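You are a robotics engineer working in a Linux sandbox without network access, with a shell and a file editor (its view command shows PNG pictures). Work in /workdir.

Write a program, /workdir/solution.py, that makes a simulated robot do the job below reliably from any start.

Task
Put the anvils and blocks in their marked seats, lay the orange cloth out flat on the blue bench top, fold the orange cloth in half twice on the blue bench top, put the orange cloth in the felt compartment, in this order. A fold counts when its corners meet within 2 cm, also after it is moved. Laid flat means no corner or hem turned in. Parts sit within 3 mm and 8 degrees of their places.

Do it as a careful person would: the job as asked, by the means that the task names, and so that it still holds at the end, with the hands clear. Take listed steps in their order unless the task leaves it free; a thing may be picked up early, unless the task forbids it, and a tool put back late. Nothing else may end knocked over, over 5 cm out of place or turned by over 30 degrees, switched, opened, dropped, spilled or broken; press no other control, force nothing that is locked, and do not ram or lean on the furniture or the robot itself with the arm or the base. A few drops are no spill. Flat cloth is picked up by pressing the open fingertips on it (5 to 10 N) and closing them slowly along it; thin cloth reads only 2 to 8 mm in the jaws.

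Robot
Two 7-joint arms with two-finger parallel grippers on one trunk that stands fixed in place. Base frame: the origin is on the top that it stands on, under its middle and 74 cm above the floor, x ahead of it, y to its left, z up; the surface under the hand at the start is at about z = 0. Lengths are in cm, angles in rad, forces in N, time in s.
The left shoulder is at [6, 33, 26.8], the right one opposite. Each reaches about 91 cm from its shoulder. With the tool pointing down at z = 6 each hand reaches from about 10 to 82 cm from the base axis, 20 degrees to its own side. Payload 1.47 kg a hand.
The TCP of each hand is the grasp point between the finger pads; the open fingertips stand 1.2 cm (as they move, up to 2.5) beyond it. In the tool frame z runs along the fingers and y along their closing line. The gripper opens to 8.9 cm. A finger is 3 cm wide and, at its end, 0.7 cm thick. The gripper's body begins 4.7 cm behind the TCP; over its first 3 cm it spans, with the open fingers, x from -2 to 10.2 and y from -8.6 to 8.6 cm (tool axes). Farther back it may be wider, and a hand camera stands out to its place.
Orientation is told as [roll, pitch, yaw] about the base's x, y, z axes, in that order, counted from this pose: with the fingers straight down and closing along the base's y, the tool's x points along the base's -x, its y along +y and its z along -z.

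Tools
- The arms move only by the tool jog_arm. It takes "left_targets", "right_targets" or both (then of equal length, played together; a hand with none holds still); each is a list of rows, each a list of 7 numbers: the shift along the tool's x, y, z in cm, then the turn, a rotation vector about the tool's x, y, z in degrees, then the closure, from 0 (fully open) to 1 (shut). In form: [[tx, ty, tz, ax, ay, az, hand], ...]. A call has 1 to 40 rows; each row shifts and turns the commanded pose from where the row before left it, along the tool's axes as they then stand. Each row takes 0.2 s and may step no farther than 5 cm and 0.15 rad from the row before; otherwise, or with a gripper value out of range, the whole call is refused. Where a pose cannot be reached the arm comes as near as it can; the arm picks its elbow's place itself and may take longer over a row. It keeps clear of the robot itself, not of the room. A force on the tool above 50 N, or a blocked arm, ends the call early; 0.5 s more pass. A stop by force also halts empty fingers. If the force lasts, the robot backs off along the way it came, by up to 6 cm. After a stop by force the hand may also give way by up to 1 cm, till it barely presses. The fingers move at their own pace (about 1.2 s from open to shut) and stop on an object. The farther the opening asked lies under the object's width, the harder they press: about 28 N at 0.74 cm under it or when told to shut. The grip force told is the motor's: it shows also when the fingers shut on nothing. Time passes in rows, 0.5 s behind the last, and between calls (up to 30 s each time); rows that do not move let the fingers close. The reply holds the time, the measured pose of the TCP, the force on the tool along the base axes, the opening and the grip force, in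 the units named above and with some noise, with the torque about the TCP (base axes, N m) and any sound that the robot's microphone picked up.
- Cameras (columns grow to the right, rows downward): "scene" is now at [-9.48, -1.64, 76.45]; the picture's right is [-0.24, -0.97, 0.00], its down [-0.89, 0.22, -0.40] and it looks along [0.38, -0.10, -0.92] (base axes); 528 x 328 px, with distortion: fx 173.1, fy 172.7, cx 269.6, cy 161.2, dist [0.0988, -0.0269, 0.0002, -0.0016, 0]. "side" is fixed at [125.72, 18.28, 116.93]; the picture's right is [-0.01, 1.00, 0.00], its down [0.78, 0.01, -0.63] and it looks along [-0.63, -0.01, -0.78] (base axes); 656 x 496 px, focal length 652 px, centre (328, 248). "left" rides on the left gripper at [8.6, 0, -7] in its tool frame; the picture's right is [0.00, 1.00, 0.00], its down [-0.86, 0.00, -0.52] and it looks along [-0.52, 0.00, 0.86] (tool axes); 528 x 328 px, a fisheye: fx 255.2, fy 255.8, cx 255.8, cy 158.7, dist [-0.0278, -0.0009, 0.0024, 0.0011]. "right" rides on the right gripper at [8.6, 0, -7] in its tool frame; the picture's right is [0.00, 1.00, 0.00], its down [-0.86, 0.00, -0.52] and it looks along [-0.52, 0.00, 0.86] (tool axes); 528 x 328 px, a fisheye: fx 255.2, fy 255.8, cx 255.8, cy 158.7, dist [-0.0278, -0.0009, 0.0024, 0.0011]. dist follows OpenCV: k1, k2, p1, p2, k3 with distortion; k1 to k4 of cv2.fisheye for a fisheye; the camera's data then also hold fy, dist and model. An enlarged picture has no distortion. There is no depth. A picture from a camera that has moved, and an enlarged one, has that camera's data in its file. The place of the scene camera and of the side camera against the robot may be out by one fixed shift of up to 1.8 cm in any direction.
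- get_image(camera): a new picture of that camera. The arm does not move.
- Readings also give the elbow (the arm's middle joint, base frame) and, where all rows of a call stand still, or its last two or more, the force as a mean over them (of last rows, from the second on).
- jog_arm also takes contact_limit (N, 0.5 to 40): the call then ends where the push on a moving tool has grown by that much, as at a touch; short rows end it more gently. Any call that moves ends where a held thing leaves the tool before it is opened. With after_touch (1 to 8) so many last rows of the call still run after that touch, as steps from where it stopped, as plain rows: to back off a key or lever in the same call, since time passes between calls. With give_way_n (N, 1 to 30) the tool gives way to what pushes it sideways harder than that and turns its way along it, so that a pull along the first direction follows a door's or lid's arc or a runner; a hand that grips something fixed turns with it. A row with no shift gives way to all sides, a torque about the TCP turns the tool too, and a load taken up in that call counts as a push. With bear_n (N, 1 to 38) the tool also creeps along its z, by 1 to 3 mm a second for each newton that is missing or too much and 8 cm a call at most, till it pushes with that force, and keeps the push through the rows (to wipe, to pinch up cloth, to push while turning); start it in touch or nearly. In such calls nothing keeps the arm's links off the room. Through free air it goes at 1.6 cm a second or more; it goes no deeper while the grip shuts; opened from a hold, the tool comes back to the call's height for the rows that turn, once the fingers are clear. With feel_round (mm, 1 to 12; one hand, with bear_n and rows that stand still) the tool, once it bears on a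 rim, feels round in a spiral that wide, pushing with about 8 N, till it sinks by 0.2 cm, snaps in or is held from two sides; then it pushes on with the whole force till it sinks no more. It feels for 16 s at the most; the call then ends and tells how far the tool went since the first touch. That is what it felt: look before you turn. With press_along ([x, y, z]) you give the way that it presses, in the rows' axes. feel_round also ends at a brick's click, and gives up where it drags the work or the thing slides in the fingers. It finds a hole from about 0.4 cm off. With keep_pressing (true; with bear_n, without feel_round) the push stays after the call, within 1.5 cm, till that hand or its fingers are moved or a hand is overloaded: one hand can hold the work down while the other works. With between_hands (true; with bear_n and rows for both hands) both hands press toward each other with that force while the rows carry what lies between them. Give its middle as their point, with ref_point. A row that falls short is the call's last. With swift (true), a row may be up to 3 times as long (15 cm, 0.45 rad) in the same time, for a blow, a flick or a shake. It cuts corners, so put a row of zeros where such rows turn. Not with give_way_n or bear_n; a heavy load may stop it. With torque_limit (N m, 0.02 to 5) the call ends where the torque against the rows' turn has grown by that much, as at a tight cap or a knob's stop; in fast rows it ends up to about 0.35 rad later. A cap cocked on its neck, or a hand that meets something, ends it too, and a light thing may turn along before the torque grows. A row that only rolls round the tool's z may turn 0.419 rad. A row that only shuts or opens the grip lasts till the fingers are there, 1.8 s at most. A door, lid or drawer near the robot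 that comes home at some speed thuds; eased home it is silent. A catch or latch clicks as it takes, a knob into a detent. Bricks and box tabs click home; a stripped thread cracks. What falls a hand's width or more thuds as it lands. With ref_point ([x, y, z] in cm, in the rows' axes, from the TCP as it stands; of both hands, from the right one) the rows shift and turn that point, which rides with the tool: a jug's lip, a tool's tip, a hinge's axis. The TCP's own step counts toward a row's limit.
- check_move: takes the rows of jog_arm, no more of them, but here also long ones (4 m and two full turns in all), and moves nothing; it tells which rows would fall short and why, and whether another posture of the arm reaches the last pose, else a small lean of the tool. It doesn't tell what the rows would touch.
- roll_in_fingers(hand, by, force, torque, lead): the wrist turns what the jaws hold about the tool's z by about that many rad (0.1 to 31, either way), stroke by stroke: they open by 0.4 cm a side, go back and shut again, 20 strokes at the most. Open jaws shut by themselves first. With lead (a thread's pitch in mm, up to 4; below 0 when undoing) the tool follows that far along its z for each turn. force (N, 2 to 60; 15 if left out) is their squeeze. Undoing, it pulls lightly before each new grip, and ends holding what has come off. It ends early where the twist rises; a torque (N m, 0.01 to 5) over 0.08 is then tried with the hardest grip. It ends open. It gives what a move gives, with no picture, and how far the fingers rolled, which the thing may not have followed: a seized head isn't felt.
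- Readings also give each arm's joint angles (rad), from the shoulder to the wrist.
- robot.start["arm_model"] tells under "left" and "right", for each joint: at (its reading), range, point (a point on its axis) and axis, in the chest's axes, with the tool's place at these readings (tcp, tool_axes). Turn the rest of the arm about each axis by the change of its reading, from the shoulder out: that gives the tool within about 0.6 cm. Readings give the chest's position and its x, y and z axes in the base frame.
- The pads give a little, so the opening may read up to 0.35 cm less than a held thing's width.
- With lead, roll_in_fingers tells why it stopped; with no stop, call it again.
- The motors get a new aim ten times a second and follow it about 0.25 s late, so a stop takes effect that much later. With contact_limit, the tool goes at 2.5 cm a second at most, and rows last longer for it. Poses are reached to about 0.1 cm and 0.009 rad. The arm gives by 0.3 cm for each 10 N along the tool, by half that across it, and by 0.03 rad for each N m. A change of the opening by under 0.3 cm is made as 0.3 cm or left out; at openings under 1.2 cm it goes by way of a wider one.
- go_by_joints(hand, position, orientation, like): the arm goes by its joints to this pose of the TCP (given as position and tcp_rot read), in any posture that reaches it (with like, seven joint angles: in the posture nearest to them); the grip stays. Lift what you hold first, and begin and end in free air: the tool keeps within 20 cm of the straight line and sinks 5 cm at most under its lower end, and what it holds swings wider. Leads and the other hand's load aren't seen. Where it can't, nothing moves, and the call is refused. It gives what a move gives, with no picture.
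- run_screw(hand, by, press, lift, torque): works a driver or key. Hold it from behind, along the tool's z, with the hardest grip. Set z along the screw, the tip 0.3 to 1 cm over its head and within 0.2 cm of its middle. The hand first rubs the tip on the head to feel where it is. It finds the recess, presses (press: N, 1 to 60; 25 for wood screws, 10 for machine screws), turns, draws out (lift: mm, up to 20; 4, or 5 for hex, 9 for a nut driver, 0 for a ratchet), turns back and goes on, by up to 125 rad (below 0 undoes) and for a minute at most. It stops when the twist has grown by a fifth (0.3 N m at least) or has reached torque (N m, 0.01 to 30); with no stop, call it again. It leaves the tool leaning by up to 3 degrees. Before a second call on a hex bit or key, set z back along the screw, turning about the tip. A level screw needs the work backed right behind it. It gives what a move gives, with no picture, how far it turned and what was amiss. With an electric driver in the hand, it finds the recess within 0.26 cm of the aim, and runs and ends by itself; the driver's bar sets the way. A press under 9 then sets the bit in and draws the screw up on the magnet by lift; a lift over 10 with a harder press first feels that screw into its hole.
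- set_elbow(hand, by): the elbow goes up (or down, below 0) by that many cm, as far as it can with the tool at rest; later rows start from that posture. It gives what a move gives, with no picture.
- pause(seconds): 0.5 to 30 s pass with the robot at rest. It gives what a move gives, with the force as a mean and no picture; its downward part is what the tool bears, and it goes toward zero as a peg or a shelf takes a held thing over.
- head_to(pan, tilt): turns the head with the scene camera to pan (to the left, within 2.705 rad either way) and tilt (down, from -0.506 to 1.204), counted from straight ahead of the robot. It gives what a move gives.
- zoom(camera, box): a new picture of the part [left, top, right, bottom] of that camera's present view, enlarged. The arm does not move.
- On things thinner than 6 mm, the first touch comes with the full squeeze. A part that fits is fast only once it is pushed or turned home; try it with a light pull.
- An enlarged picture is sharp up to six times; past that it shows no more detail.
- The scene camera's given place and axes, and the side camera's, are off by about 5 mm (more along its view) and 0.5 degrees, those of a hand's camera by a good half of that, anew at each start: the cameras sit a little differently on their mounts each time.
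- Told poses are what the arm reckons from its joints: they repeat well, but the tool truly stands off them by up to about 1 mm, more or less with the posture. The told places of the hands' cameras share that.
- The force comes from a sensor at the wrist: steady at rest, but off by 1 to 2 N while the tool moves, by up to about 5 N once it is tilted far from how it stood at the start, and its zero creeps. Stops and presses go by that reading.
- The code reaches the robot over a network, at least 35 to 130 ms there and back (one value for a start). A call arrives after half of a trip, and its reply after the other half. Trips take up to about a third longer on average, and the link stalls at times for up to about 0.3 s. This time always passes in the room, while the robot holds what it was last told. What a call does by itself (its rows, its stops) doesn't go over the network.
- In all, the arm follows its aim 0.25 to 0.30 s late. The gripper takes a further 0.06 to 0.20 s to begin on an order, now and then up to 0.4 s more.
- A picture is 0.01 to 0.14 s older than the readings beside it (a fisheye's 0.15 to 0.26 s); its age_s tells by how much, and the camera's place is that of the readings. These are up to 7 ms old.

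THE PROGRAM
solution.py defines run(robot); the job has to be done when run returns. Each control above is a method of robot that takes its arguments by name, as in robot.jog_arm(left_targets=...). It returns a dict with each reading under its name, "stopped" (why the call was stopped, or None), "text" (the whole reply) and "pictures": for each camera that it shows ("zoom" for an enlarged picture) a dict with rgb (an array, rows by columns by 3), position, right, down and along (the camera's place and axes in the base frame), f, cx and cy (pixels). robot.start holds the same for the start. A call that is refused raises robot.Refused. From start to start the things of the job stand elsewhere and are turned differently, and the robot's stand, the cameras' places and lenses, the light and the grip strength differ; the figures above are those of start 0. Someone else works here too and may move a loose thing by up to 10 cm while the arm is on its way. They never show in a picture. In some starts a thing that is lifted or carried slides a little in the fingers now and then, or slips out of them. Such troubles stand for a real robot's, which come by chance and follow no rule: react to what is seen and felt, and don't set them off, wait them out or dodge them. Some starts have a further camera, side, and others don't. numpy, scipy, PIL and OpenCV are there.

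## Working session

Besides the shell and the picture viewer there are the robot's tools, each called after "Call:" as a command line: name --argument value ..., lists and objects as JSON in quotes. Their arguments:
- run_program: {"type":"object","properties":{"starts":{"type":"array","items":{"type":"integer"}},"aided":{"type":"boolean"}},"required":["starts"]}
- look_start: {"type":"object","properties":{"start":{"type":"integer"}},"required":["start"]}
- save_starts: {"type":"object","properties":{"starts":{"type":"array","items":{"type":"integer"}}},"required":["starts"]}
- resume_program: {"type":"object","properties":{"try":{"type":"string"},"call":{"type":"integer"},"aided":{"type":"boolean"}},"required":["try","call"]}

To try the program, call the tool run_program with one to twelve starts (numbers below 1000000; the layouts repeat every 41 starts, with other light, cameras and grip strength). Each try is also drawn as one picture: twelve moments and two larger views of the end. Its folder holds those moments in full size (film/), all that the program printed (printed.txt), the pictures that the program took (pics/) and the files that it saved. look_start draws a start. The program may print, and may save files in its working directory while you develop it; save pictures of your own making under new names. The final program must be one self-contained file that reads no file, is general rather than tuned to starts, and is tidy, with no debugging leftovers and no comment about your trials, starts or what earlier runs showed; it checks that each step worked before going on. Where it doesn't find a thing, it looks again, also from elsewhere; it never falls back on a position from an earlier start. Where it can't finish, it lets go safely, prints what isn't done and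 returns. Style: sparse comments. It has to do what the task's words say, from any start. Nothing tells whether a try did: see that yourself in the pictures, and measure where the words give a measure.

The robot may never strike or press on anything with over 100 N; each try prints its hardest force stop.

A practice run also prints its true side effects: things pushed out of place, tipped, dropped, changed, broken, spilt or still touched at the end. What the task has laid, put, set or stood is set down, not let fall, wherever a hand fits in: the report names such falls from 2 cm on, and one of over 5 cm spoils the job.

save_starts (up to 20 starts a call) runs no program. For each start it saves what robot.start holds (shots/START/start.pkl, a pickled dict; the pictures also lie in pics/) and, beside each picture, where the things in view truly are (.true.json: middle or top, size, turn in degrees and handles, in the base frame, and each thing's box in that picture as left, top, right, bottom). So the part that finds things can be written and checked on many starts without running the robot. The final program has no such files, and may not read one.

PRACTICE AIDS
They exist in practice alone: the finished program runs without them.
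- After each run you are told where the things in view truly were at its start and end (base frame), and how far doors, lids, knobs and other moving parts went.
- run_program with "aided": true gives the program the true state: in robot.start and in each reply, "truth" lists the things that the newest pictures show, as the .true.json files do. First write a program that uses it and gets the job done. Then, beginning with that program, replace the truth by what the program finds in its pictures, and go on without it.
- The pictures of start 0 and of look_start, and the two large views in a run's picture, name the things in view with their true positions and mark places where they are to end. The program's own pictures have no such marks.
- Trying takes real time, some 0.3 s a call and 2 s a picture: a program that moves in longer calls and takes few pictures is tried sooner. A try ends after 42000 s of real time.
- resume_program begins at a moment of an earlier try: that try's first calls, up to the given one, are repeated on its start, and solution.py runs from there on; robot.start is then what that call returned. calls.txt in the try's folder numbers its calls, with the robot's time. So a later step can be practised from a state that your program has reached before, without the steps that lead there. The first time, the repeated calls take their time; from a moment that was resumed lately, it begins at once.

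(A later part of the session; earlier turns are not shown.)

```bash
cd /workdir; cat src/survey.py src/vision.py
```

```text
class Plan:
    """A square grid over the bench, as seen from above."""

    def __init__(self, middle, half, cell):
        self.corner, self.cell = np.asarray(middle[:2], float) - half, cell
        xy = self.corner + pixel_grid([int(2 * half / cell) + 1] * 2) * cell
        self.points = np.dstack([xy, np.zeros(xy.shape[:2])])

    def cells(self, points):
        return (np.asarray(points)[..., :2] - self.corner) / self.cell

    def places(self, cells):
        return np.insert(self.corner + np.asarray(cells, float) * self.cell, 2, 0, -1)

    def paint(self, view, image, z=0.0):
        """The image laid on the level z, and which cells it covers."""
        points = self.points + UP * z
        seen = in_sight(view, points)
        return sample(image.astype(np.float32), view.project(points)) * seen, seen


def clearance(mask, cell):
    """How far each cell lies inside the mask; negative outside it."""
    return np.float32(ndimage.distance_transform_edt(mask) - ndimage.distance_transform_edt(~mask)) * cell


def is_orange(rgb):
    hue, saturation, value = colours(rgb)
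    return ((hue < 42) | (hue > 345)) & (saturation > 0.3) & (value > 0.06)


class Bench:
    """The blue top as far as the views show it, with the case and the cloth on it but without the robot's feet."""

    def __init__(self, views, case):
        self.plan = plan = Plan(case.p, 85, 0.5)
        top, seen = 0, 0
        for view in views:
            hue, saturation, _ = colours(view.rgb)
            blue = (hue > 185) & (hue < 245) & (saturation > 0.11)
            painted, covered = plan.paint(view, blue | (is_orange(view.rgb) & (saturation > 0.45)))
            weight = (view.f[0] / norm(plan.points - view.pose.p)) ** 2
            top, seen = top + painted * weight, seen + covered * weight
        board = BOARD.placed(case).distance(plan.points) < 2.5
        pieces = ndimage.label(ndimage.binary_opening((top > 0.5 * seen) | board, iterations=2))[0]
        top = pieces == np.bincount(pieces[board]).argmax()
        self.map = clearance(clearance(top, plan.cell) > -4, plan.cell) - 4

    def depth(self, points):
        return sample(self.map, self.plan.cells(points))


def part_evidence(view, case, bench):
    """The pixels that are grey, black or yellow, unlike the bench, the wood and the felt."""
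    hue, saturation, value = colours(view.rgb)
    red, green, blue = np.moveaxis(blur(view.rgb, 0.8) + 6, -1, 0)
    warmth = (red - blue) / (red + blue)
    pixels = pixel_grid(view.size)
    on_top = case.inv()(view.on_level(pixels, CASE_TOP))
    label = (np.abs(on_top[..., 1] - LABELS[0, 1]) < 0.65) & (np.abs(on_top[..., 0]) < 10.2)
    ground = view.on_level(pixels, 0)
    on_bench = bench.depth(ground) > 0.5
    if on_bench.mean() < 0.02:
        return np.zeros(view.rgb.shape, np.float32)
    cool, light = min(np.percentile(warmth[on_bench], 20), -0.12), np.median(value[on_bench])
    plain = green < 1.08 * np.maximum(red, blue)
    dark = plain & (value < 0.55 * light) & (np.abs(warmth) < 0.13)
    grey = plain & ~dark & (warmth > 0.4 * cool) & (warmth < 0.09)
    gold = np.minimum(red, green) - blue
    wood = (BOARD.placed(case).distance(ground) < 0.1) & (hue > 25) & (hue < 65)
    yellow = (hue > 34) & (hue < 70) & (gold > (1.4 * np.percentile(gold[wood], 80) if wood.sum() > 3000 else 60))
    fair = ~label & ~hidden([*view.fingers, *ROBOT_FEET], view.pose.p, ground[::2, ::2], 0.2).repeat(2, 0).repeat(2, 1)
    return np.dstack([grey * np.where(on_bench, 1, 0.3), dark, yellow]).astype(np.float32) * fair[..., None]


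def edge_responses(view, middle, scale, half):
    """A patch round middle at scale pixels per cm: its axes, and how strongly edges of 8 directions show in it."""
    sight = unit(middle - view.pose.p)
    right = unit(np.cross(view.pose.R[:, 1], sight))
    axes = np.array([right, np.cross(sight, right)])
    places = middle + (pixel_grid([2 * half + 1] * 2) - half) @ axes / scale
    shrink = view.f[0] / norm(middle - view.pose.p) / scale
    tone = sample(np.sqrt(blur(view.rgb, max(0.6, 0.5 * shrink)) + 8), view.project(places))
    gx, gy = (cv2.Scharr(tone, -1, *d) / 32 for d in ((1, 0), (0, 1)))
    xx, yy, xy = (gx * gx).sum(-1), (gy * gy).sum(-1), (gx * gy).sum(-1)
    strength, angle = np.sqrt(xx + yy), 0.5 * np.arctan2(2 * xy, xx - yy)
    across = np.dstack([np.cos(angle), np.sin(angle)]) * 1.5
    beside = [sample(strength, pixel_grid(strength.shape) + s * across) for s in (1, -1)]
    crest = np.clip((strength - 0.5 * (beside[0] + beside[1])) / 0.25, 0, 1) * (strength > np.maximum(*beside))
    maps = np.array([blur(cv2.dilate(np.float32(crest * np.cos(angle - k * np.pi / 8) ** 10), np.ones((2, 2))), 0.8)
                     for k in range(8)])
    return axes, (maps - 0.7 * blur(maps.mean(0), 3)) * in_sight(view, places)


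def search_poses(views, shape, rotations, middle, span, screens, keep):
    """The best poses, among these rotations and shifts of up to span from middle."""
    scale = 8.0
    reach = int(span * 1.8 * scale)
    half = reach + int(3.4 * scale)
    steps = np.arange(-span, span + 0.01, 0.16)
    shifts = np.stack(np.meshgrid(steps, steps, steps), -1).reshape(-1, 3)
    shifts = shifts[np.min([s.distance(middle + shifts) for s in screens] + [middle[2] + shifts[:, 2]], 0) > -0.5]
    patches = []
    for view in views:
        axes, maps = edge_responses(view, middle, scale, half)
        rays = middle + shifts - view.pose.p
        flat = (rays @ axes.T) * (norm(middle - view.pose.p) ** 2 / (rays @ (middle - view.pose.p)))[:, None]
        column, row = np.clip(np.round(flat * scale).astype(int) + reach, 0, 2 * reach).T
        windows = np.lib.stride_tricks.sliding_window_view(maps, (2 * reach + 1,) * 2, (1, 2))
        patches.append((view.pose.p, axes, windows, row * (2 * reach + 1) + column))
    results = []
    for R in rotations:
        total, count = np.zeros(len(shifts), np.float32), 0
        for eye, axes, windows, index in patches:
            points, tangents = shape.outline((eye - middle) @ R)
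            rays = points @ R.T + middle - eye
            flat = (rays @ axes.T) * (norm(middle - eye) ** 2 / (rays @ (middle - eye)))[:, None]
            column, row = (np.round(flat * scale).astype(int) + half - reach).T
            direction = np.round((heading(axes @ R @ tangents.T) + np.pi / 2) * 8 / np.pi).astype(int) % 8
            total += windows[direction, row, column].sum(0).ravel()[index]
            count += len(points) + 25
        total[middle[2] + shifts[:, 2] + (shape.points @ R[2]).min() < -0.4] = -1
        best = total.argmax()
        results.append((total[best] / count, Pose(middle + shifts[best], R)))
    return [pose for _, pose in sorted(results, key=lambda r: -r[0])[:keep]]


def locate(views, shape, middle, screens):
    """The pose in which a shape lies near middle, whichever way up, and how well the views agree with it."""
    views = [v for v in views if in_sight(v, middle, 10)]
    distinct = []
    for view in sorted(views, key=lambda v: -v.f[0] * in_sight(v, middle + VEE_BODY.points * 1.5).mean() ** 4):
        if all(norm(view.pose.p - other.pose.p) > 3 for other in distinct):
            distinct.append(view)
    if len(distinct) < 2:
        return Pose(middle), 0.0
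    if shape is BLOCK:
        rotations = [tilt @ spin for tilt in tilts(11, 34) for spin in spins(20)]
        rotations += [spin @ turn(axis * np.pi / 2) for axis in np.eye(3)[:2] for spin in spins(20)]
        guesses = search_poses(distinct, shape, rotations, middle, 1.9, screens, 12)
    else:
        guesses = search_poses(distinct, VEE_BODY if shape is VEE_ANVIL else shape, tilts(11.25), middle, 1.9, screens, 10)
    if shape is VEE_ANVIL:
        guesses = [search_poses(distinct, shape, [g.R @ spin for spin in spins(14)], g.p, 0.4, screens, 1)[0] for g in guesses]
        guesses += search_poses(distinct, shape, [t @ spin for t in tilts(11, 12) for spin in spins(14)], middle, 1.9, screens, 4)
    fits = [fit_pose(distinct, shape, guess, screens, (0.3, 0.2, 0.2, 0.12)) for guess in guesses]
    return fit_pose(distinct, shape, max(fits, key=lambda fit: fit[1])[0], screens)


def silhouette(view, shape, pose):
    mask = np.zeros(view.rgb.shape[:2], np.uint8)
    corners = cv2.convexHull(np.clip(view.project(pose(shape.points * 1.1)), -3e3, 3e3).astype(np.int32))
    return cv2.fillConvexPoly(mask, corners, 1) > 0


def right_way_round(views, pose):
    """Of the four poses in which a block has the same outline, the one that puts its lettering where it is seen."""
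    def lettering(option):
        points = option(np.dstack([*np.meshgrid(np.linspace(-1.15, 1.15, 47), np.linspace(-1.8, -1.1, 15)), np.full((15, 47), 0.9)]))
        patches = [np.log(sample(v.rgb, v.project(points)).mean(-1) + 10) for v in views
                   if in_sight(v, points).all() and unit(v.pose.p - option.p) @ option.R[:, 2] > 0.3]
        return np.mean([np.abs(blur(p, 1) - blur(p, 6)).mean() for p in patches] or 0.028)

    return max((Pose(pose.p, pose.R * signs) for signs in ([1, 1, 1], [-1, -1, 1], [1, -1, -1], [-1, 1, -1])), key=lettering)


def find_parts(views, case, bench, wanted, known):
    """Poses of the wanted parts: the strongest patch of part-like pixels is explained first, and so on."""
    screens = CASE.placed(case)
    evidence = [part_evidence(view, case, bench) for view in views]
    plan = Plan(case([0, -10, 0]), 36, 0.4)
    on_bench = bench.depth(plan.points) > -0.5
    levels = (1.6, 2.4, 3.2, 4.0, 4.8)
    sights = [[(v.project(plan.points + UP * z), in_sight(v, plan.points + UP * z)) for v in views] for z in levels]
    found = dict(known)
    for _ in range(len(wanted) + 5):
        missing = [name for name in wanted if name not in found]
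        if not missing:
            break
        for view, image in zip(views, evidence):
            for name, pose in found.items():
                image[silhouette(view, SHAPES[name], pose)] = 0
        votes = np.array([blur(sum(sample(image, pixels) * seen[..., None] for image, (pixels, seen) in zip(evidence, row))
                               / np.maximum(sum(seen for _, seen in row), 0.6 * len(views))[..., None], 1.8) for row in sights])
        peak = np.unravel_index((votes.sum(-1) * on_bench).argmax(), votes.shape[:3])
        grey, dark, yellow = votes[peak]
        if grey + dark + yellow < 0.12:
            break
        middle = at_height(plan.points[peak[1:]], np.clip(levels[peak[0]] - 0.5, 2.2, 3.4))
        on_bench &= norm(plan.points - at_height(middle, 0)) > 1.8
        likeness = {"brass block": 2 * yellow - 0.1, "vee anvil": 2 * dark + 0.2 * grey - yellow,
                    "steel block": grey - yellow, "flat anvil": grey + 0.3 * dark - yellow}
        others = screens + [s for name, pose in found.items() for s in SHAPES[name].placed(pose)]
        fits = {}
        for name in sorted(missing, key=lambda n: -likeness[n]):
            if likeness[name] > 0 and not any(fit[1] > SURE for fit in fits.values()):
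                fits[name] = locate(views, SHAPES[name], middle, others)
        debug("candidate", case.inv()(middle), votes[peak], {n[:3]: round(float(f[1]), 2) for n, f in fits.items()})
        name = max(fits, key=lambda n: fits[n][1], default=None)
        if name and fits[name][1] > LIKELY:
            found[name] = right_way_round(views, fits[name][0]) if SHAPES[name] is BLOCK else fits[name][0]
    return found


class Site:
    """The case and the bench round it, as the hand cameras have measured them."""

    def __init__(self, rig):
        self.rig = rig
        self.case = self.spot_case()
        self.views = self.measure("left", self.views_of_case)
        self.bench = Bench(self.views, self.case)

    def spot_case(self):
        rig, spots = self.rig, [np.array([32.0, y, 0]) for y in (0, 25, -15)]
        for pan in (None, -0.7, 0.0, 0.7):
            if pan is not None:
                rig.note(rig.robot.head_to(pan=pan, tilt=1.1))
            felt = find_felt(rig.picture("scene"))
            if felt is not None:
                spots.insert(0, felt)
                break
        rig.park("right")
        for spot in spots:
            for swing in (1.0, 2.2):
                rig.travel("left", camera_pose(spot, 40, heading(spot - rig.shoulder["left"]) + swing, 0.35))
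                case = rough_case(rig.close_up("left", spot, 24))
                if case:
                    return case
        raise Trouble("the anvil case was not found")

    def refit(self, hand, views):
        """Take the camera's calibration and the case's place from the views, if they show enough of the case."""
        for guess in (self.case, rough_case(views[0])):
            mount, case, agreement = calibrate(views, guess or self.case)
            debug("calibrated", hand, mount.p, np.degrees(rotvec(mount.R)), case.p, np.degrees(heading(case.R[:, 0])), agreement)
            if agreement > 0.4:
                gain = white_balance(views, case)
                self.rig.mount[hand], self.rig.gain[hand], self.case = mount, self.rig.gain[hand] * gain, case
                for view in views:
                    view.tint(gain)
                return True
            for view in views:
                view.pose = view.told @ self.rig.mount[hand]
        return False

    def measure(self, hand, take_views):
        for turned in (0.0, 0.25, -0.25):
            views = take_views(turned)
            if self.refit(hand, views):
                return views
        raise Trouble(f"the {hand} camera could not be calibrated")

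    def views_of_case(self, turned=0.0):
        self.rig.park("right")
        views = []
        for yaw in np.radians([-45, 60, 180]) + heading(self.case.R[:, 0]) + turned:
            self.rig.travel("left", camera_pose(self.case([0, -5, 3]), 34, yaw, 0.42), FULL_OPEN)
            views.append(self.rig.close_up("left", self.case([0, -3, 3]), 17))
        return views

    def views_of_parts(self, turned=0.0, middle=None):
        self.rig.park("left")
        middle = self.case([1, -12, 2]) if middle is None else middle
        views = []
        for yaw, slant in np.radians([(-90, 8), (-175, 32), (-270, 32), (-335, 28)]):
            yaw += heading(self.case.R[:, 0]) + turned
            self.rig.travel("right", camera_pose(middle - 3 * self.case.R[:, 1] + 4 * level(yaw), 38, yaw, slant), FULL_OPEN)
            views += [self.rig.close_up("right", middle, 25), self.rig.close_up("right", middle - 4 * self.case.R[:, 1], 15)]
        return views


SURE, LIKELY = 0.62, 0.45


def sample(image, pixels):
    pixels = np.asarray(pixels, np.float32)
    flat = pixels.reshape(-1, pixels.shape[-2], 2)
    values = cv2.remap(image, flat[..., 0], flat[..., 1], cv2.INTER_LINEAR, borderMode=cv2.BORDER_REPLICATE)
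    return values.reshape(pixels.shape[:-1] + image.shape[2:])


def pixel_grid(size):
    return np.stack(np.meshgrid(np.arange(size[0]), np.arange(size[1])), -1).astype(float)


def blur(image, sigma):
    return cv2.GaussianBlur(image.astype(np.float32), (0, 0), sigma)


def colours(rgb):
    """Hue in degrees, saturation and brightness."""
    return np.moveaxis(cv2.cvtColor(blur(rgb, 0.8) / 255, cv2.COLOR_RGB2HSV), -1, 0)


def blobs(mask):
    contours = cv2.findContours(mask.astype(np.uint8), cv2.RETR_EXTERNAL, cv2.CHAIN_APPROX_NONE)[0]
    return [c[:, 0].astype(float) for c in sorted(contours, key=cv2.contourArea, reverse=True) if len(c) > 7]


def area(points):
    return cv2.contourArea(np.float32(points[:, :2]))


def box_round(points):
    """Middle, long and short side, and direction of the long side of the least rectangle round level points."""
    middle, sides, angle = cv2.minAreaRect(np.float32(points[:, :2]))
    return at_height(middle, 0), max(sides), min(sides), level(np.radians(angle + (90 if sides[1] > sides[0] else 0)))


def in_sight(view, points, margin=2):
    return view.inside(view.project(points), margin) & ~hidden(view.fingers, view.pose.p, points, 0.25)


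def match_edges(view, points, tangents, reach):
    """Search across each model edge for the picture's edge: found or not, where, and the edge's normal."""
    pixels = view.project(points)
    along = unit(view.project(points + 0.01 * tangents) - pixels)
    normals = along[:, ::-1] * [1, -1]
    scale = view.f[0] / norm(points.mean(0) - view.pose.p)
    if view.tone is None:
        view.tone = np.sqrt(blur(view.rgb, 0.7) + 8)
    span = max(2.0, reach * scale)
    steps = np.arange(-np.ceil(span) - 1.5, np.ceil(span) + 2, 0.5)
    probes = pixels[:, None] + steps[:, None] * normals[:, None]
    profile = sum(sample(view.tone, probes + along[:, None] * s * scale) for s in (-0.1, -0.05, 0, 0.05, 0.1)) / 5
    slope, steps = norm(profile[:, 2:] - profile[:, :-2]), steps[2:-2]
    left, mid, right = slope[:, :-2], slope[:, 1:-1], slope[:, 2:]
    merit = (mid >= left) * (mid > right) * (mid > 0.13) * np.sqrt(mid) * np.exp(-(steps / span) ** 2)
    best = np.arange(len(points)), merit.argmax(1)
    offset = steps[best[1]] + 0.25 * (right - left)[best] / np.maximum((2 * mid - left - right)[best], 1e-6)
    return merit[best] > 0, pixels + offset[:, None] * normals, normals / scale


def edge_pairs(view, shape, pose, reach, screens=()):
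    """Model points with the pixels and normals (cm per pixel) that they match, and how many should show."""
    points, tangents = shape.outline(pose.inv()(view.pose.p))
    world = pose(points)
    shown = in_sight(view, world, 4) & ~hidden(screens, view.pose.p, world, -0.1)
    if shown.sum() < 4:
        return np.zeros((0, 3)), np.zeros((0, 2)), np.zeros((0, 2)), 0
    found, pixels, normals = match_edges(view, world[shown], tangents[shown] @ pose.R.T, reach)
    return points[shown][found], pixels[found], normals[found], shown.sum()


def fit_pose(views, shape, pose, screens=(), reaches=(0.3, 0.3, 0.2, 0.2, 0.12, 0.12, 0.1), freedom=np.eye(6), slack=None):
    """Align a shape's edges with the views by the shifts and turns in freedom; also gives the share that agrees.

    Each view may be off sideways by about its slack in cm."""
    slack = [0.07 * (len(views) > 1)] * len(views) if slack is None else slack
    agreement, total = 0.0, np.zeros(len(freedom))
    for reach in reaches:
        slopes, misses, expected = [], [], 0
        for i, view in enumerate(views):
            points, pixels, normals, count = edge_pairs(view, shape, pose, reach, screens)
            world = pose(points)
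            seen = view.project(world)
            pull = np.stack([((view.project(world + 0.01 * e) - seen) * normals).sum(1) * 100 for e in np.eye(3)], 1)
            sideways = np.kron(np.eye(len(views))[i], unit(normals)) * slack[i]
            slopes.append(np.hstack([np.hstack([pull, np.cross(world - pose.p, pull)]) @ freedom.T, sideways]))
            misses.append(((pixels - seen) * normals).sum(1))
            expected += count
        if sum(map(len, misses)) < 10:
            return pose, 0.0
        slopes, misses = np.vstack(slopes), np.concatenate(misses)
        change = np.zeros(slopes.shape[1])
        drawback = 0.04 * np.pad(total, (0, 2 * len(views)))
        for _ in range(6):
            weighted = slopes.T / (1 + ((misses - slopes @ change) / (0.5 * reach)) ** 2) ** 2
            change = np.linalg.solve(weighted @ slopes + 0.04 * np.eye(len(change)), weighted @ misses - drawback)
        agreement = np.exp(-((misses - slopes @ change) / 0.08) ** 2).sum() / (expected + 5)
        total += change[:len(freedom)]
        change = change[:len(freedom)] @ freedom
        pose = Pose(pose.p + change[:3], turn(change[3:]) @ pose.R)
    return pose, agreement


def find_felt(view):
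    hue, saturation, _ = colours(view.rgb)
    for blob in blobs((hue > 85) & (hue < 178) & (saturation > 0.2))[:8]:
        outline = view.on_level(blob, 3.0)
        middle, long, short, _ = box_round(outline)
        if norm(middle) < 75 and long < 27 and short > 9 and area(outline) > 130:
            return middle
    return None


def find_labels(view):
    """Middles of the white seat labels in view."""
    pale = blur(view.rgb.min(-1), 0.7)
    found = []
    for threshold in range(230, 90, -15):
        for blob in blobs(pale > threshold):
            if 20 < len(blob) < 700:
                middle, long, short, _ = box_round(view.on_level(blob, CASE_TOP))
                if abs(long - 3.6) < 0.35 and abs(short - 0.9) < 0.25 and all(norm(middle - f) > 1 for f in found):
                    found.append(middle)
    return np.reshape(found, (-1, 3)) + UP * CASE_TOP


def rough_case(view):
    """The case's pose from its felt and its row of labels."""
    felt, labels = find_felt(view), find_labels(view)
    if felt is None:
        return None
    best, best_miss = None, 2.6
    for a in labels:
        for b in labels:
            for i, j in ((0, 3), (0, 2), (1, 3)):
                if abs(norm(b - a) - norm(LABELS[j] - LABELS[i])) < 0.6:
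                    R = turn(UP * heading(b - a))
                    case = Pose((a + b - R @ (LABELS[i] + LABELS[j])) / 2, R)
                    miss = np.minimum(norm(case(LABELS)[:, None] - labels).min(1), 1.2).sum()
                    miss += 0.3 * norm(at_height(case(FELT), 0) - felt)
                    if miss < best_miss:
                        best, best_miss = case, miss
    return best


def white_balance(views, case):
    """The gains that make the labels' paper white."""
    paper = case(np.vstack([label + [x, y, 0] for label in LABELS for x in np.arange(-1.6, 1.7, 0.2) for y in (-0.33, 0.33)]))
    tones = np.vstack([sample(blur(view.rgb, 1), view.project(paper))[in_sight(view, paper)] + 3 for view in views])
    white = np.median(tones / tones[:, 1:2], 0) * [0.985, 1, 1.015] if len(tones) > 50 else np.ones(3)
    return np.minimum(white.max() / white, 1.35)


def calibrate(views, case, case_doubt=3.0):
    """Solve for how the camera truly sits on its hand, and for the case, from views from several sides."""
    def unpack(x):
        return Pose(x[:3], turn(x[3:6])), case @ Pose([x[6], x[7], 0], turn(UP * x[8]))

    def misses(x):
        mount, pose = unpack(x)
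        out = []
        for view, (points, pixels, normals, *_) in zip(views, pairs):
            view.pose = view.told @ mount
            out.append(((view.project(pose(points)) - pixels) * normals).sum(1))
        return np.concatenate(out)

    def solve(x, tolerance):
        weight = np.sqrt(60 / (len(misses(x)) + 1)) / 0.05 / (1 + (misses(x) / tolerance) ** 2)
        doubt = np.array([0.25] * 3 + [0.005] * 3 + [case_doubt, case_doubt, case_doubt / 20])
        return least_squares(lambda y: np.concatenate([y / doubt, misses(y) * weight]), x, x_scale=doubt).x

    pairs, x = [], np.zeros(9)
    for view in views:
        labels = find_labels(view)
        seen, known = np.nonzero(norm(labels[:, None] - case(LABELS)) < 1.8)
        pairs.append((np.repeat(LABELS[known], 2, 0), np.repeat(view.project(labels[seen]), 2, 0),
                      np.tile(np.eye(2) * norm(case.p - view.pose.p) / view.f[0], (len(seen), 1))))
    for tolerance in (3.0, 0.3):
        x = solve(x, tolerance)
    for reach in (0.25, 0.15, 0.1):
        misses(x)
        pairs = [edge_pairs(view, CASE, unpack(x)[1], reach) for view in views]
        x = solve(x, reach * 0.7)
    agreement = np.exp(-(misses(x) / 0.08) ** 2).sum() / (sum(p[3] for p in pairs) + 5)
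    return *unpack(x), agreement
```

```bash
cd /workdir; cat src/parts.py src/shapes.py
```

```text
def shoulder_height(name):
    """The level, in a part's own frame, that is flush with the case's top when it is seated."""
    return CASE_TOP - SEATS[name][2]


def grasps(name):
    """Ways to hold a part: the tool's pose in the part's frame, the width, and the share of its side under the pads."""
    body = SHAPES[name].solids[0]
    low, high = shoulder_height(name), body.pose.p[2] + body.half[2]
    side = np.stack(np.meshgrid(np.linspace(-1, 1, 7) * (0.3 if body.round else 1.3), 0, np.linspace(low, high, 9)), -1)
    for pitch in np.radians(np.arange(-180, 180, 7.5)):
        R = turn([0, pitch, 0]) @ TOOL_DOWN
        corner = 1.55 * abs(np.sin(pitch))
        for x in np.arange(-1.5, 1.6, 0.3):
            tips = Pose([x, 0, low + corner + 0.14 if abs(pitch) < 1.6 else high - corner - 0.25], R)
            on_pad = tips.inv()(side)
            cover = np.mean((np.abs(on_pad[..., 0]) < 1.45) & (on_pad[..., 2] < 0)) - 0.03 * abs(x)
            if cover > 0.35 and (abs(x) < 0.7 or corner > 0.3):
                for spin in spins(24 if body.round else 4, 2 * np.pi):
                    width = 2 * (body.half[0] if body.round else np.abs(spin[:, 1]) @ body.half)
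                    yield Pose(R=spin) @ tips_at(tips.p, R, width), round(width, 1), cover


def awkwardness(R):
    return (np.pi - tilt_of(R)) ** 2 + 2 * min(R[2, 0], 0) ** 2 + 2 * R[2, 1] ** 2


class Seating:
    """Puts the anvils and the blocks in their seats."""

    def __init__(self, site):
        self.site, self.rig = site, site.rig
        self.parts, self.seated, self.doubted, self.failed = {}, {}, {}, []
        self.take_in(site.measure("right", site.views_of_parts))

    def take_in(self, views):
        site, self.views = self.site, views
        site.views += views[::2]
        site.bench = Bench(site.views, site.case)
        seated = {name: site.case @ pose for name, pose in self.seated.items()}
        self.parts = find_parts(views, site.case, site.bench, list(SHAPES), seated)
        debug("found", self, views)

    def search(self, name, last_seen):
        spots = [self.site.case([u, v, 2]) for u, v in ((1, -12), (20, -14), (-14, -12), (5, 8))]
        for middle in ([] if last_seen is None else [at_height(last_seen + spots[0], 4) / 2]) + spots:
            views = self.site.views_of_parts(middle=middle)
            self.site.refit("right", views)
            self.take_in(views)
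            if name in self.parts:
                return
        raise Trouble(f"the {name} was not found")

    def obstacles(self, name):
        others = [s for other, pose in self.parts.items() if other != name for s in SHAPES[other].placed(pose)]
        return CASE.placed(self.site.case) + others

    def note_if_seated(self, name, pose, case):
        local = case.inv() @ pose
        turned = 0 if SHAPES[name] is FLAT_ANVIL else wrap(2 * heading(local.R[:, 0])) / 2
        debug("seat error", name, local.p - SEATS[name], np.degrees([tilt_of(local.R), turned]))
        if norm(local.p - SEATS[name]) < 0.26 and max(tilt_of(local.R), abs(turned)) < np.radians(5):
            self.seated[name] = local
        return name in self.seated

    def at_rest(self, name, pose):
        """The measured pose, set right by what the part stands in or on."""
        shape, case = SHAPES[name], self.site.case
        upright = turn(UP * heading(pose.R[:, 0]))
        for stand in STANDS:
            place = case(stand.pose([0, 0, stand.half[2] - shoulder_height(name)]))
            if shape is not BLOCK and norm(pose.p - place) < 0.6 and tilt_of(pose.R) < 0.2:
                return Pose(place, upright)
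        if shape is BLOCK and tilt_of(pose.R) < 0.08:
            pose = Pose(pose.p, upright)
        rises = [z for z in np.arange(-0.2, 0.45, 0.04) if gap(CASE.placed(case), pose(shape.points) + UP * z) > 0.01]
        return pose.shifted(UP * rises[0]) if rises and rises[0] > -0.2 else pose

    def free_felt(self, name):
        spots = self.site.case(FELT + np.array([[0, 0, 0], [5, 0, 0], [-5, 0, 0], [0, 5, 0]]))
        return max(spots, key=lambda spot: min([7] + [norm(p.p - spot) for n, p in self.parts.items() if n != name]))

    def goals(self, name):
        """Lists of poses to take the part to, best first: its seat, else the felt, to be gripped anew there."""
        shape, case = SHAPES[name], self.site.case
        ways = {FLAT_ANVIL: 6, VEE_ANVIL: 2, BLOCK: 1}[shape]
        yield [case @ Pose(SEATS[name], spin) for spin in spins(ways, 2 * np.pi)]
        for tilt in (0, 90) if shape is BLOCK else (0, 68, 90):
            if tilt == 0 or np.radians(tilt + 10) < tilt_of(self.parts[name].R):
                R = turn([0, np.radians(tilt), 0])
                yield [Pose(self.free_felt(name) - UP * (shape.points @ R[2]).min(), spin @ R) for spin in spins(8, 2 * np.pi)]

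    def options(self, name, goals):
        rig, holds, options = self.rig, [], []
        for grasp, width, cover in grasps(name):
            pick = self.parts[name] @ grasp
            if max(pick.R[2, 2], (goals[0].R @ grasp.R)[2, 2]) < -0.47 and abs(pick.R[2, 1]) < 0.6:
                repeats = sum(norm(pick.p - f.p) < 2 and np.trace(pick.R.T @ f.R) > 2.7 for f in self.failed)
                cost = awkwardness(pick.R) + 1.6 * awkwardness(goals[0].R @ grasp.R) - 1.5 * cover + repeats
                holds.append((cost, grasp, pick, width))
        for cost, grasp, pick, width in sorted(holds, key=lambda hold: hold[0])[:1000]:
            for goal, hand in product(goals, HANDS):
                place = goal @ grasp
                twists = [rig.wrist_turn(hand, pose) for pose in (pick, place)]
                spans = [norm((pose([0, 0, -25]) - rig.shoulder[hand])[:2]) for pose in (pick, place)]
                if max(map(abs, twists)) < 2.75 and 13 < min(spans) and max(spans) < 72:
                    strain = (0.04 * abs(twists[0] - twists[1]) + 0.2 * sum(max(abs(t) - 2.2, 0) for t in twists)
                              + 0.05 * sum(max(24 - s, s - 64, 0) for s in spans) + 0.5 * (hand == "left"))
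                    options.append((cost + strain, hand, pick, place, width, goal))
        return sorted(options, key=lambda option: option[0])

    def plan(self, name):
        """The easiest free way to take the part on: hand, tool pose, width, opening and the part's goal."""
        rig, obstacles, skins, rooms = self.rig, self.obstacles(name) + ROBOT_FEET, {}, {}

        def room(pose, width, rise=0.0):
            if width not in skins:
                skins[width] = gripper_points(width)
            if (pose, width, rise) not in rooms:
                rooms[pose, width, rise] = gap(obstacles, withdrawn(pose, rise)(skins[width]))
            return rooms[pose, width, rise]

        for goals in self.goals(name):
            options, beyond = self.options(name, goals), []
            for spare, margin in ((2.0, 0.13), (1.2, 0.1), (0.7, 0.03)):
                for cost, hand, pick, place, width, goal in options:
                    if spare > 1 and cost > options[0][0] + 1.6 / spare:
                        break
                    if any(room(pick, width + w, z) < margin for w, z in ((0, 0), (spare + 0.3, 0), (spare / 2, 0), (spare, 1.5))):
                        continue
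                    if any(room(place, width + w, z) < m for w, z, m in ((0, 0, 0.03), (1.1, 0, 0.03), (1.1, 0.5, 0.25))):
                        continue
                    if any(h == hand and np.trace(a.T @ pick.R) + np.trace(b.T @ place.R) > 5.75 for h, a, b in beyond):
                        continue
                    rig.park(OTHER[hand])
                    if rig.reaches(hand, rig.route(hand, pick) + [pick.shifted(UP * 7), place.shifted(UP * 4), place]):
                        debug("plan", name, hand, cost, options[0][0], spare, len(options), np.degrees(np.pi - np.array([tilt_of(pick.R), tilt_of(place.R)])), width, self.site.case.inv()(goal.p))
                        return hand, pick, width, width + spare, goal
                    beyond.append((hand, pick.R, place.R))

    def drag_clear(self, name):
        """Press the shut fingers on a part that is hemmed in, and draw it to where it has more room."""
        rig, pose = self.rig, self.parts[name]
        top = at_height(pose.p, pose(SHAPES[name].points)[:, 2].max())
        walls = [s for s in self.obstacles(name) + ROBOT_FEET if s.pose.p[2] + s.half[2] > pose.p[2]]
        ways = [top + np.outer([0.3, 1.5, 2.5], spin[0]) for spin in spins(16, 2 * np.pi)]
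        way = max(ways, key=lambda way: np.min([s.distance(way) for s in walls] + [self.site.bench.depth(way)], 0).sum())
        tools = [tips_at(top, spin @ TOOL_DOWN) for spin in spins(12, 2 * np.pi)]
        tool = max((t for t in tools if abs(rig.wrist_turn("right", t)) < 2.6), key=lambda t: gap(walls, t(gripper_points(0))))
        rig.park("left")
        rig.travel("right", tool.shifted(4 * UP), 0.0)
        rig.move({"right": tool.shifted(-1.2 * UP)}, step=0.3, contact_limit=4)
        debug("drag", name, self.site.case.inv()(way), rig.pose("right").p - tool.p, rig.force("right"))
        if -0.9 < rig.pose("right").p[2] - tool.p[2] < 0.4:
            rig.move({"right": rig.pose("right").shifted(way[-1] - top)}, step=0.25, bear_n=4)
        self.let_go("right")

    def doubt(self, name):
        """Note a doubt about the part's place; tells whether it has been found at that place before."""
        former, self.doubted[name] = self.doubted.get(name, np.inf), self.parts[name].p
        return norm(former - self.parts[name].p) < 0.4

    def confirm(self, name, hand):
        """Look at the part from close by; it may have been moved since it was found."""
        shape, pose, screens = SHAPES[name], self.parts[name], self.obstacles(name)
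        view = self.rig.close_up(hand, pose.p, 4.5)
        seen, agreement = fit_pose([view], shape, pose, screens)
        debug("confirm", name, view, pose, seen, agreement)
        moved = norm(np.cross(seen.p - pose.p, unit(pose.p - view.pose.p))) > 0.5
        if agreement < 0.4 and not self.doubt(name) or agreement < 0.2 or moved:
            raise Trouble(f"the {name} is no longer where it was")
        return self.at_rest(name, fit_pose([view] + self.views, shape, pose, screens, slack=[0.01] + [0.1] * len(self.views))[0])

    def pick_up(self, name, hand, pick, width, opening):
        """Grip the part; gives its pose in the tool's frame."""
        rig = self.rig
        rig.travel(hand, withdrawn(pick, 5.5), FULL_OPEN - 1)
        pose = self.confirm(name, hand)
        pick = pick.shifted(pose.p - self.parts[name].p)
        self.failed.append(pick)
        rig.move({hand: withdrawn(pick, 4.5)}, opening, rest=2)
        rig.move({hand: pick}, step=0.45, contact_limit=6)
        if norm(rig.pose(hand).p - pick.p) > 0.35:
            raise Trouble(f"the fingers did not get round the {name}")
        rig.grip(hand, width - 1.0, rows=6, rest=2)
        debug("gripped", name, rig.width(hand), width, rig.force(hand))
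        if abs(rig.width(hand) - width + 0.15) > 0.4:
            raise Trouble(f"the {name} is not properly in the fingers")
        held = rig.pose(hand).inv() @ pose
        squeezed = (pick.inv() @ self.parts[name]).R[1] if SHAPES[name] is BLOCK else unit(held.R[1] * [1, 1, 0])
        return Pose(held.p * [1, 0, 1], turn(np.cross(held.R @ squeezed, [0, 1, 0])) @ held.R)

    def carry(self, name, hand, held, goal):
        rig, obstacles = self.rig, self.obstacles(name)
        width, here, there = rig.width(hand), rig.pose(hand), goal @ held.inv()
        points = np.vstack([gripper_points(width), held(SHAPES[name].points)])
        for height in np.arange(max(here.p[2] + 2.8, there.p[2]), 25, 0.5):
            route = [Pose(at_height(end.p, height), end.R) for end in (here, here, there, there)]
            if all(gap(obstacles, pose(points)) > 1.2 for leg in rig.path(hand, route, 1.5, 0.15)[1:] for pose in leg):
                break
        arrived = rig.move({hand: [here.shifted(UP * z) for z in (0.3, 0.9, 1.8)] + route + [there]}, step=2.5, swing=0.11, rest=2)
        if not arrived or rig.width(hand) < width - 0.45:
            raise Trouble(f"the {name} did not stay in the fingers")

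    def look_at_seat(self, name, hand, pose):
        """A close picture of the part at its seat, and the case's pose as that picture shows it."""
        view = self.rig.close_up(hand, pose.p, 7.5)
        screens = self.obstacles(name)[len(CASE.solids):] + SHAPES[name].placed(pose)
        case, agreement = fit_pose([view], SEAT_ROW, self.site.case, screens, freedom=np.eye(6)[[0, 1, 2, 5]])
        debug("seat row", name, view, self.site.case, case, agreement)
        return view, case if agreement > 0.55 else None

    def aim(self, name, hand, held, goal):
        """See how the part sits in the fingers; gives that and the goal, both as the camera has them."""
        shape, tool = SHAPES[name], self.rig.pose(hand)
        pose = tool @ held
        view, case = self.look_at_seat(name, hand, pose)
        if case is None:
            return held, None
        axes = [tool.R[:, 1]] + [pose.R[:, 2]] * (shape is VEE_ANVIL)
        freedom = np.vstack([np.eye(6)[:3], *[np.pad(axis, (3, 0)) for axis in axes]])
        seen, agreement = fit_pose([view], shape, pose, freedom=freedom)
        if agreement < SURE:
            guesses = [Pose(pose.p - UP * drop + tool.R[:, 0] * aside, turn(axes[0] * swing) @ pose.R)
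                       for drop in (0, 0.5, 1.0) for aside in (-0.4, 0, 0.4) for swing in (-0.2, 0, 0.2)]
            seen, agreement = max((fit_pose([view], shape, g, freedom=freedom) for g in guesses), key=lambda fit: fit[1])
        debug("in hand", name, view, pose, seen, agreement)
        if agreement < 0.35:
            return held, goal
        return tool.inv() @ seen, case @ self.site.case.inv() @ goal

    def lower(self, hand, target):
        """Straight down until the part bears; gives how far above the target the tool has stopped."""
        here = self.rig.pose(hand)
        self.rig.move({hand: Pose(at_height(here.p, target.p[2] - 0.25), here.R)}, step=0.25, contact_limit=10)
        debug("lowered", self.rig.pose(hand).p - target.p, self.rig.force(hand), self.rig.width(hand))
        return self.rig.pose(hand).p[2] - target.p[2]

    def ease_in(self, hand, radius):
        """Small circles under a light push, so that the seat's chamfer guides the part in."""
        here = self.rig.pose(hand)
        circles = [here.shifted(level(4 * np.pi * s) * radius - UP * 0.4 * min(2 * s, 1)) for s in np.arange(1, 17) / 16]
        self.rig.move({hand: circles + [here.shifted(-UP * 0.4)]}, rest=2)
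        debug("eased", self.rig.pose(hand).p - here.p, self.rig.force(hand))

    def insert(self, name, hand, held, goal):
        rig = self.rig
        depth = shoulder_height(name) - SHAPES[name].foot
        self.carry(name, hand, held, goal.shifted(UP * (depth + 0.9)))
        for attempt in range(3):
            held, seat = self.aim(name, hand, held, goal)
            if seat is None:
                break
            target = seat @ held.inv()
            above = target.shifted(UP * (depth + 0.4))
            correction = norm((above.p - rig.pose(hand).p)[:2]) + 4 * norm(rotvec(above.R.T @ rig.pose(hand).R))
            rig.move({hand: above}, step=0.5, swing=0.05, rest=3)
            if correction > 0.7 and attempt == 0:
                continue
            left = self.lower(hand, target)
            for radius in (0.14, 0.24):
                if left > 0.3:
                    self.ease_in(hand, radius)
                    left = self.lower(hand, target)
            if not self.holds(hand):
                raise Trouble(f"the {name} did not stay in the fingers")
            if left < 0.45 * depth:
                return
            rig.move({hand: rig.pose(hand).shifted(UP * (depth + 0.8 - left))}, step=0.5, rest=2)
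        self.set_down(name, hand, held, Pose(self.free_felt(name) - UP * SHAPES[name].foot, goal.R))
        self.let_go(hand)
        raise Trouble(f"the {name} did not go into its seat")

    def set_down(self, name, hand, held, goal):
        self.carry(name, hand, held, goal.shifted(UP * 1.2))
        self.lower(hand, goal @ held.inv())

    def holds(self, hand):
        return self.rig.width(hand) > self.rig.opening[hand] + 0.4

    def let_go(self, hand):
        rig = self.rig
        if self.holds(hand):
            rig.grip(hand, rig.width(hand) + 1.2, rows=6, rest=2)
        rig.move({hand: [withdrawn(rig.pose(hand), z) for z in (0.3, 1.0, 4.0)]}, step=1.5, rest=2)

    def transfer(self, name):
        rig = self.rig
        self.parts[name] = self.at_rest(name, self.parts[name])
        plan = self.plan(name)
        if not plan:
            if self.doubt(name):
                self.drag_clear(name)
            raise Trouble(f"there was no free way to grip the {name}")
        hand, pick, width, opening, goal = plan
        final = norm(goal.p - self.site.case(SEATS[name])) < 1
        try:
            held = self.pick_up(name, hand, pick, width, opening)
            (self.insert if final else self.set_down)(name, hand, held, goal)
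        except Trouble:
            if self.holds(hand):
                rig.move({hand: Pose(at_height(rig.pose(hand).p, 2), rig.pose(hand).R)}, step=0.4, contact_limit=5)
            raise
        finally:
            self.let_go(hand)
        self.failed.pop()
        self.parts[name] = goal
        if final:
            rig.grip(hand, FULL_OPEN - 1)
            self.check_seat(name, hand, goal)

    def check_seat(self, name, hand, goal):
        """One picture tells little about distance, so a small miss along the line of sight is let pass."""
        view, case = self.look_at_seat(name, hand, goal)
        if case:
            goal = case @ self.site.case.inv() @ goal
            seen, agreement = fit_pose([view], SHAPES[name], goal, self.obstacles(name))
            debug("seated", name, view, goal, seen, agreement)
            sight = unit(goal.p - view.pose.p)
            if agreement > SURE:
                self.note_if_seated(name, seen.shifted(sight * np.clip((goal.p - seen.p) @ sight, -0.4, 0.4)), case)

    def run(self):
        tries, last_seen = dict.fromkeys(SHAPES, 0), {}
        while len(self.seated) < len(SHAPES):
            name = min((n for n in SHAPES if n not in self.seated), key=lambda n: tries[n] // 3)
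            if tries[name] >= 9:
                raise Trouble("not seated: " + ", ".join(n for n in SHAPES if n not in self.seated))
            tries[name] += 1
            try:
                if name not in self.parts:
                    self.search(name, last_seen.get(name))
                if not self.note_if_seated(name, self.parts[name], self.site.case):
                    self.transfer(name)
            except Trouble as trouble:
                print(f"{trouble}; trying again")
                debug("TROUBLE", str(trouble))
            if name in self.parts and name not in self.seated:
                last_seen[name] = self.parts.pop(name).p


def withdrawn(tool, distance):
    """The tool raised in the plane of its pads."""
    return tool.shifted(unit(UP - tool.R[:, 1] * tool.R[2, 1]) * distance)


class Solid:
    """A box, or a cylinder along its z, given by its half sizes."""

    def __init__(self, half, pose, round_=False):
        self.half, self.round = np.array(half, float), round_
        self.pose = pose if isinstance(pose, Pose) else Pose(pose)

    def placed(self, pose):
        return Solid(self.half, pose @ self.pose, self.round)

    def distance(self, points):
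        q = (points - self.pose.p) @ self.pose.R
        if self.round:
            d = np.stack([norm(q[..., :2]), np.abs(q[..., 2])], -1) - self.half[1:]
        else:
            d = np.abs(q) - self.half
        return norm(np.maximum(d, 0)) + np.minimum(d.max(-1), 0)

    def hit(self, origin, rays, grow=0.0):
        """The multiple of each ray at which it enters, or infinity."""
        o, d, half = (origin - self.pose.p) @ self.pose.R, rays @ self.pose.R + 1e-12, self.half + grow
        near, far = (-np.sign(d) * half - o) / d, (np.sign(d) * half - o) / d
        near, far = near.max(-1), far.min(-1)
        if self.round:
            a, b = (d[..., :2] ** 2).sum(-1), d[..., :2] @ o[:2]
            square = b * b - a * (o[:2] @ o[:2] - half[0] ** 2)
            root = np.sqrt(np.maximum(square, 0))
            near, far = np.maximum(near, (-b - root) / a), np.minimum(far, (-b + root) / a)
        return np.where((near < far) & (far > 0), near, np.inf)


def hidden(solids, eye, points, grow=-0.03):
    out = np.zeros(points.shape[:-1], bool)
    for solid in solids:
        out |= solid.hit(eye, points - eye, grow) < 1
    return out


def line_edge(a, b, face1=UP, face2=UP, spacing=0.25):
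    """Edge samples, each with its point, tangent and the normals of the faces that meet there."""
    a, b = np.array(a, float), np.array(b, float)
    n = max(1, round(norm(b - a) / spacing))
    return np.array([[a + (b - a) * (i + 0.5) / n, unit(b - a), unit(face1), unit(face2)] for i in range(n)])


def ring_edge(middle, radius, cap, side=True):
    n = round(2 * np.pi * radius / 0.25)
    spokes = [level(a) for a in np.arange(n) * 2 * np.pi / n]
    return np.array([[middle + r * radius, np.cross(UP, r), UP * cap, r if side else UP * cap] for r in spokes])


def frame_edge(middle, half_x, half_y, spacing=0.25):
    corners = np.array(middle) + np.array([[-1, -1, 0], [1, -1, 0], [1, 1, 0], [-1, 1, 0]]) * [half_x, half_y, 0]
    return np.vstack([line_edge(corners[i - 1], corners[i], spacing=spacing) for i in range(4)])


def prism_edge(profile, half_x):
    """Edges of an anticlockwise (y, z) profile drawn out along x."""
    points = np.array([[0, y, z] for y, z in profile], float)
    x = np.array([1.0, 0, 0])
    faces = np.cross(np.roll(points, -1, 0) - points, x)
    edges = []
    for i, p in enumerate(points):
        edges.append(line_edge(p - x * half_x, p + x * half_x, faces[i - 1], faces[i]))
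        edges += [line_edge(points[i - 1] + s * half_x, p + s * half_x, faces[i - 1], s) for s in (x, -x)]
    return np.vstack(edges)


def cylinder(radius, low, high):
    return Solid([radius, radius, (high - low) / 2], UP * (high + low) / 2, True)


def tilts(spacing, limit=180):
    """Rotations that tip z over by up to limit degrees, evenly spread."""
    out = []
    for tilt in np.radians(np.arange(0, limit + 1, spacing)):
        n = max(1, round(360 * np.sin(tilt) / spacing))
        out += [turn(level(a) * tilt) for a in np.arange(n) * 2 * np.pi / n]
    return out


def spins(count, span=np.pi):
    return [turn(UP * a) for a in np.arange(count) * span / count]


class Shape:
    def __init__(self, solids, edges=()):
        self.solids = solids
        rims = [ring_edge(s.pose.p + UP * cap * (s.half[2] - 0.04), s.half[0] - 0.04, cap)
                for s in solids if s.round for cap in (1, -1)]
        self.edges = np.vstack([*edges, *rims])
        self.points = self.edges[:, 0]
        self.foot = min(s.pose.p[2] - s.half[2] for s in solids)

    def placed(self, pose):
        return [s.placed(pose) for s in self.solids]

    def outline(self, eye):
        """Points and tangents of the edges that show from eye, all in the shape's own frame."""
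        facing = np.einsum("nij,nj->ni", self.edges[:, 2:], unit(eye - self.points)).max(1) > 0.02
        points, tangents = [self.points[facing]], [self.edges[facing, 1]]
        for s in self.solids:
            if s.round and norm(eye[:2]) > 0.25 * norm(eye):
                along = np.outer(np.arange(0.2 - s.half[2], s.half[2] - 0.1, 0.22), UP)
                for sign in (1, -1):
                    flank = level(heading(eye) + sign * np.arccos(min(1, s.half[0] / norm(eye[:2]))))
                    points.append(s.pose.p + flank * s.half[0] + along)
                    tangents.append(np.tile(UP, (len(along), 1)))
        points, tangents = np.vstack(points), np.vstack(tangents)
        shown = ~hidden(self.solids, eye, points, -0.07)
        return points[shown], tangents[shown]


FLAT_ANVIL = Shape([cylinder(2.0, 0.25, 1.75), cylinder(0.9, -1.75, 0.29)])
VEE_BODY = Shape([cylinder(1.7, -0.1, 1.1), cylinder(0.9, -2.1, -0.06)])
VEE_ANVIL = Shape(VEE_BODY.solids + [Solid([1.15, 0.22, 0.55], [0, y, 1.55]) for y in (0.93, -0.93)],
                  [prism_edge([(0, 1.1), (1.15, 1.1), (1.15, 2.1), (0.9, 2.1)], 1.15),
                   prism_edge([(0, 1.1), (-0.9, 2.1), (-1.15, 2.1), (-1.15, 1.1)], 1.15)])
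BLOCK = Shape([Solid([1.6, 2.2, 0.9], [0, 0, 0])],
              [prism_edge([(-2.17, -0.87), (2.17, -0.87), (2.17, 0.88), (-2.17, 0.88)], 1.57)])
SHAPES = {"flat anvil": FLAT_ANVIL, "vee anvil": VEE_ANVIL, "steel block": BLOCK, "brass block": BLOCK}

# The case's frame: origin on the bench under its middle, x along the labels as they read, y toward the felt.
CASE_TOP = 4.2
FELT = np.array([0.0, 2.8, 1.8])
FELT_HALF = np.array([10.2, 10.0])
SEATS = {"flat anvil": [-8.0, -10.4, 3.95], "vee anvil": [-2.6, -10.4, 4.3],
         "steel block": [2.8, -10.15, 4.4], "brass block": [8.0, -10.15, 4.4]}
LABELS = np.array([[seat[0], -13.06, CASE_TOP] for seat in SEATS.values()])
BOARD = Solid([13, 18, 0.6], [0, -3.4, 0.6])
STANDS = [Solid([1.6, 1.6, 1.1], [x, -18.15, 2.3]) for x in (-3.5, 9.5)]
CASE = Shape([BOARD, *STANDS, Solid([11, 3.2, 1.5], [0, -10.4, 2.7]), Solid([11, 0.4, 1.5], [0, 13.2, 2.7]),
              Solid([*FELT_HALF, 0.3], FELT - UP * 0.3), *[Solid([0.4, 10.4, 1.5], [x, 3.2, 2.7]) for x in (-10.6, 10.6)],
              *[Solid([1.35, 1.35, 0.25], [x, y, 1.45]) for x in (-10.4, 10.4) for y in (-13, 13)]],
             [*[frame_edge(label, 1.81, 0.47) for label in LABELS], frame_edge(UP * CASE_TOP, 10.96, 13.56, 1.0),
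              frame_edge([0, 2.85, CASE_TOP], 10.32, 10.08, 0.7), frame_edge([0, -3.4, 1.2], 12.96, 17.97, 1.5)])
SEAT_ROW = Shape(CASE.solids, [*[frame_edge(label, 1.81, 0.47) for label in LABELS],
                               frame_edge([0, -10.4, CASE_TOP], 10.96, 3.16, 0.6),
                               *[frame_edge(at_height(seat, CASE_TOP), 1.78, 2.39) if SHAPES[name] is BLOCK else
                                 ring_edge(at_height(seat, CASE_TOP), 1.075, 1, False) for name, seat in SEATS.items()]])

ROBOT_FEET = [Solid([radius, radius, 13], [x, y, 13], True) for x, y, radius in ((0, 0, 7.5), (6, 33, 7), (6, -33, 7))]


def gripper_solids(width):
    """The fingers, their links and the hand's body, in the tool frame."""
    tip, solids = tip_reach(width), []
    for side in (1, -1):
        solids += [Solid([1.55, 0.36, 1.0], [0, side * (width / 2 + 0.36), tip - 1.0]),
                   Solid([1.55, 0.6, 2.3], [0, side * (width / 2 + 0.6), tip - 3.9]),
                   Solid([1.7, 1.7, 2.0], [0, side * (width / 2 + 2.2), tip - 6.3])]
    return solids + [Solid([3.8, 5.5, 5.0], [0, 0, -12.5]), Solid([4.5, 4.5, 8.0], [0, 0, -22], True)]


def gripper_points(width):
    """Points on the skin of the hand and of its camera, in the tool frame."""
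    grid = np.stack(np.meshgrid(*[np.linspace(-1, 1, 5)] * 3), -1).reshape(-1, 3)
    grid = grid[np.abs(grid).max(1) == 1]
    camera = [Solid([2.0, 2.5, 2.4], [8.4, 0, -7.8]), Solid([3.0, 2.5, 1.5], [6.0, 0, -11.0])]
    return np.vstack([s.pose(grid * s.half) for s in gripper_solids(width) + camera])


def gap(solids, points):
    """The least distance of the points from the solids and from the bench top."""
    low = points[points[:, 2] < max(9, points[:, 2].min() + 0.1)]
    return min([low[:, 2].min()] + [s.distance(low).min() for s in solids])
```

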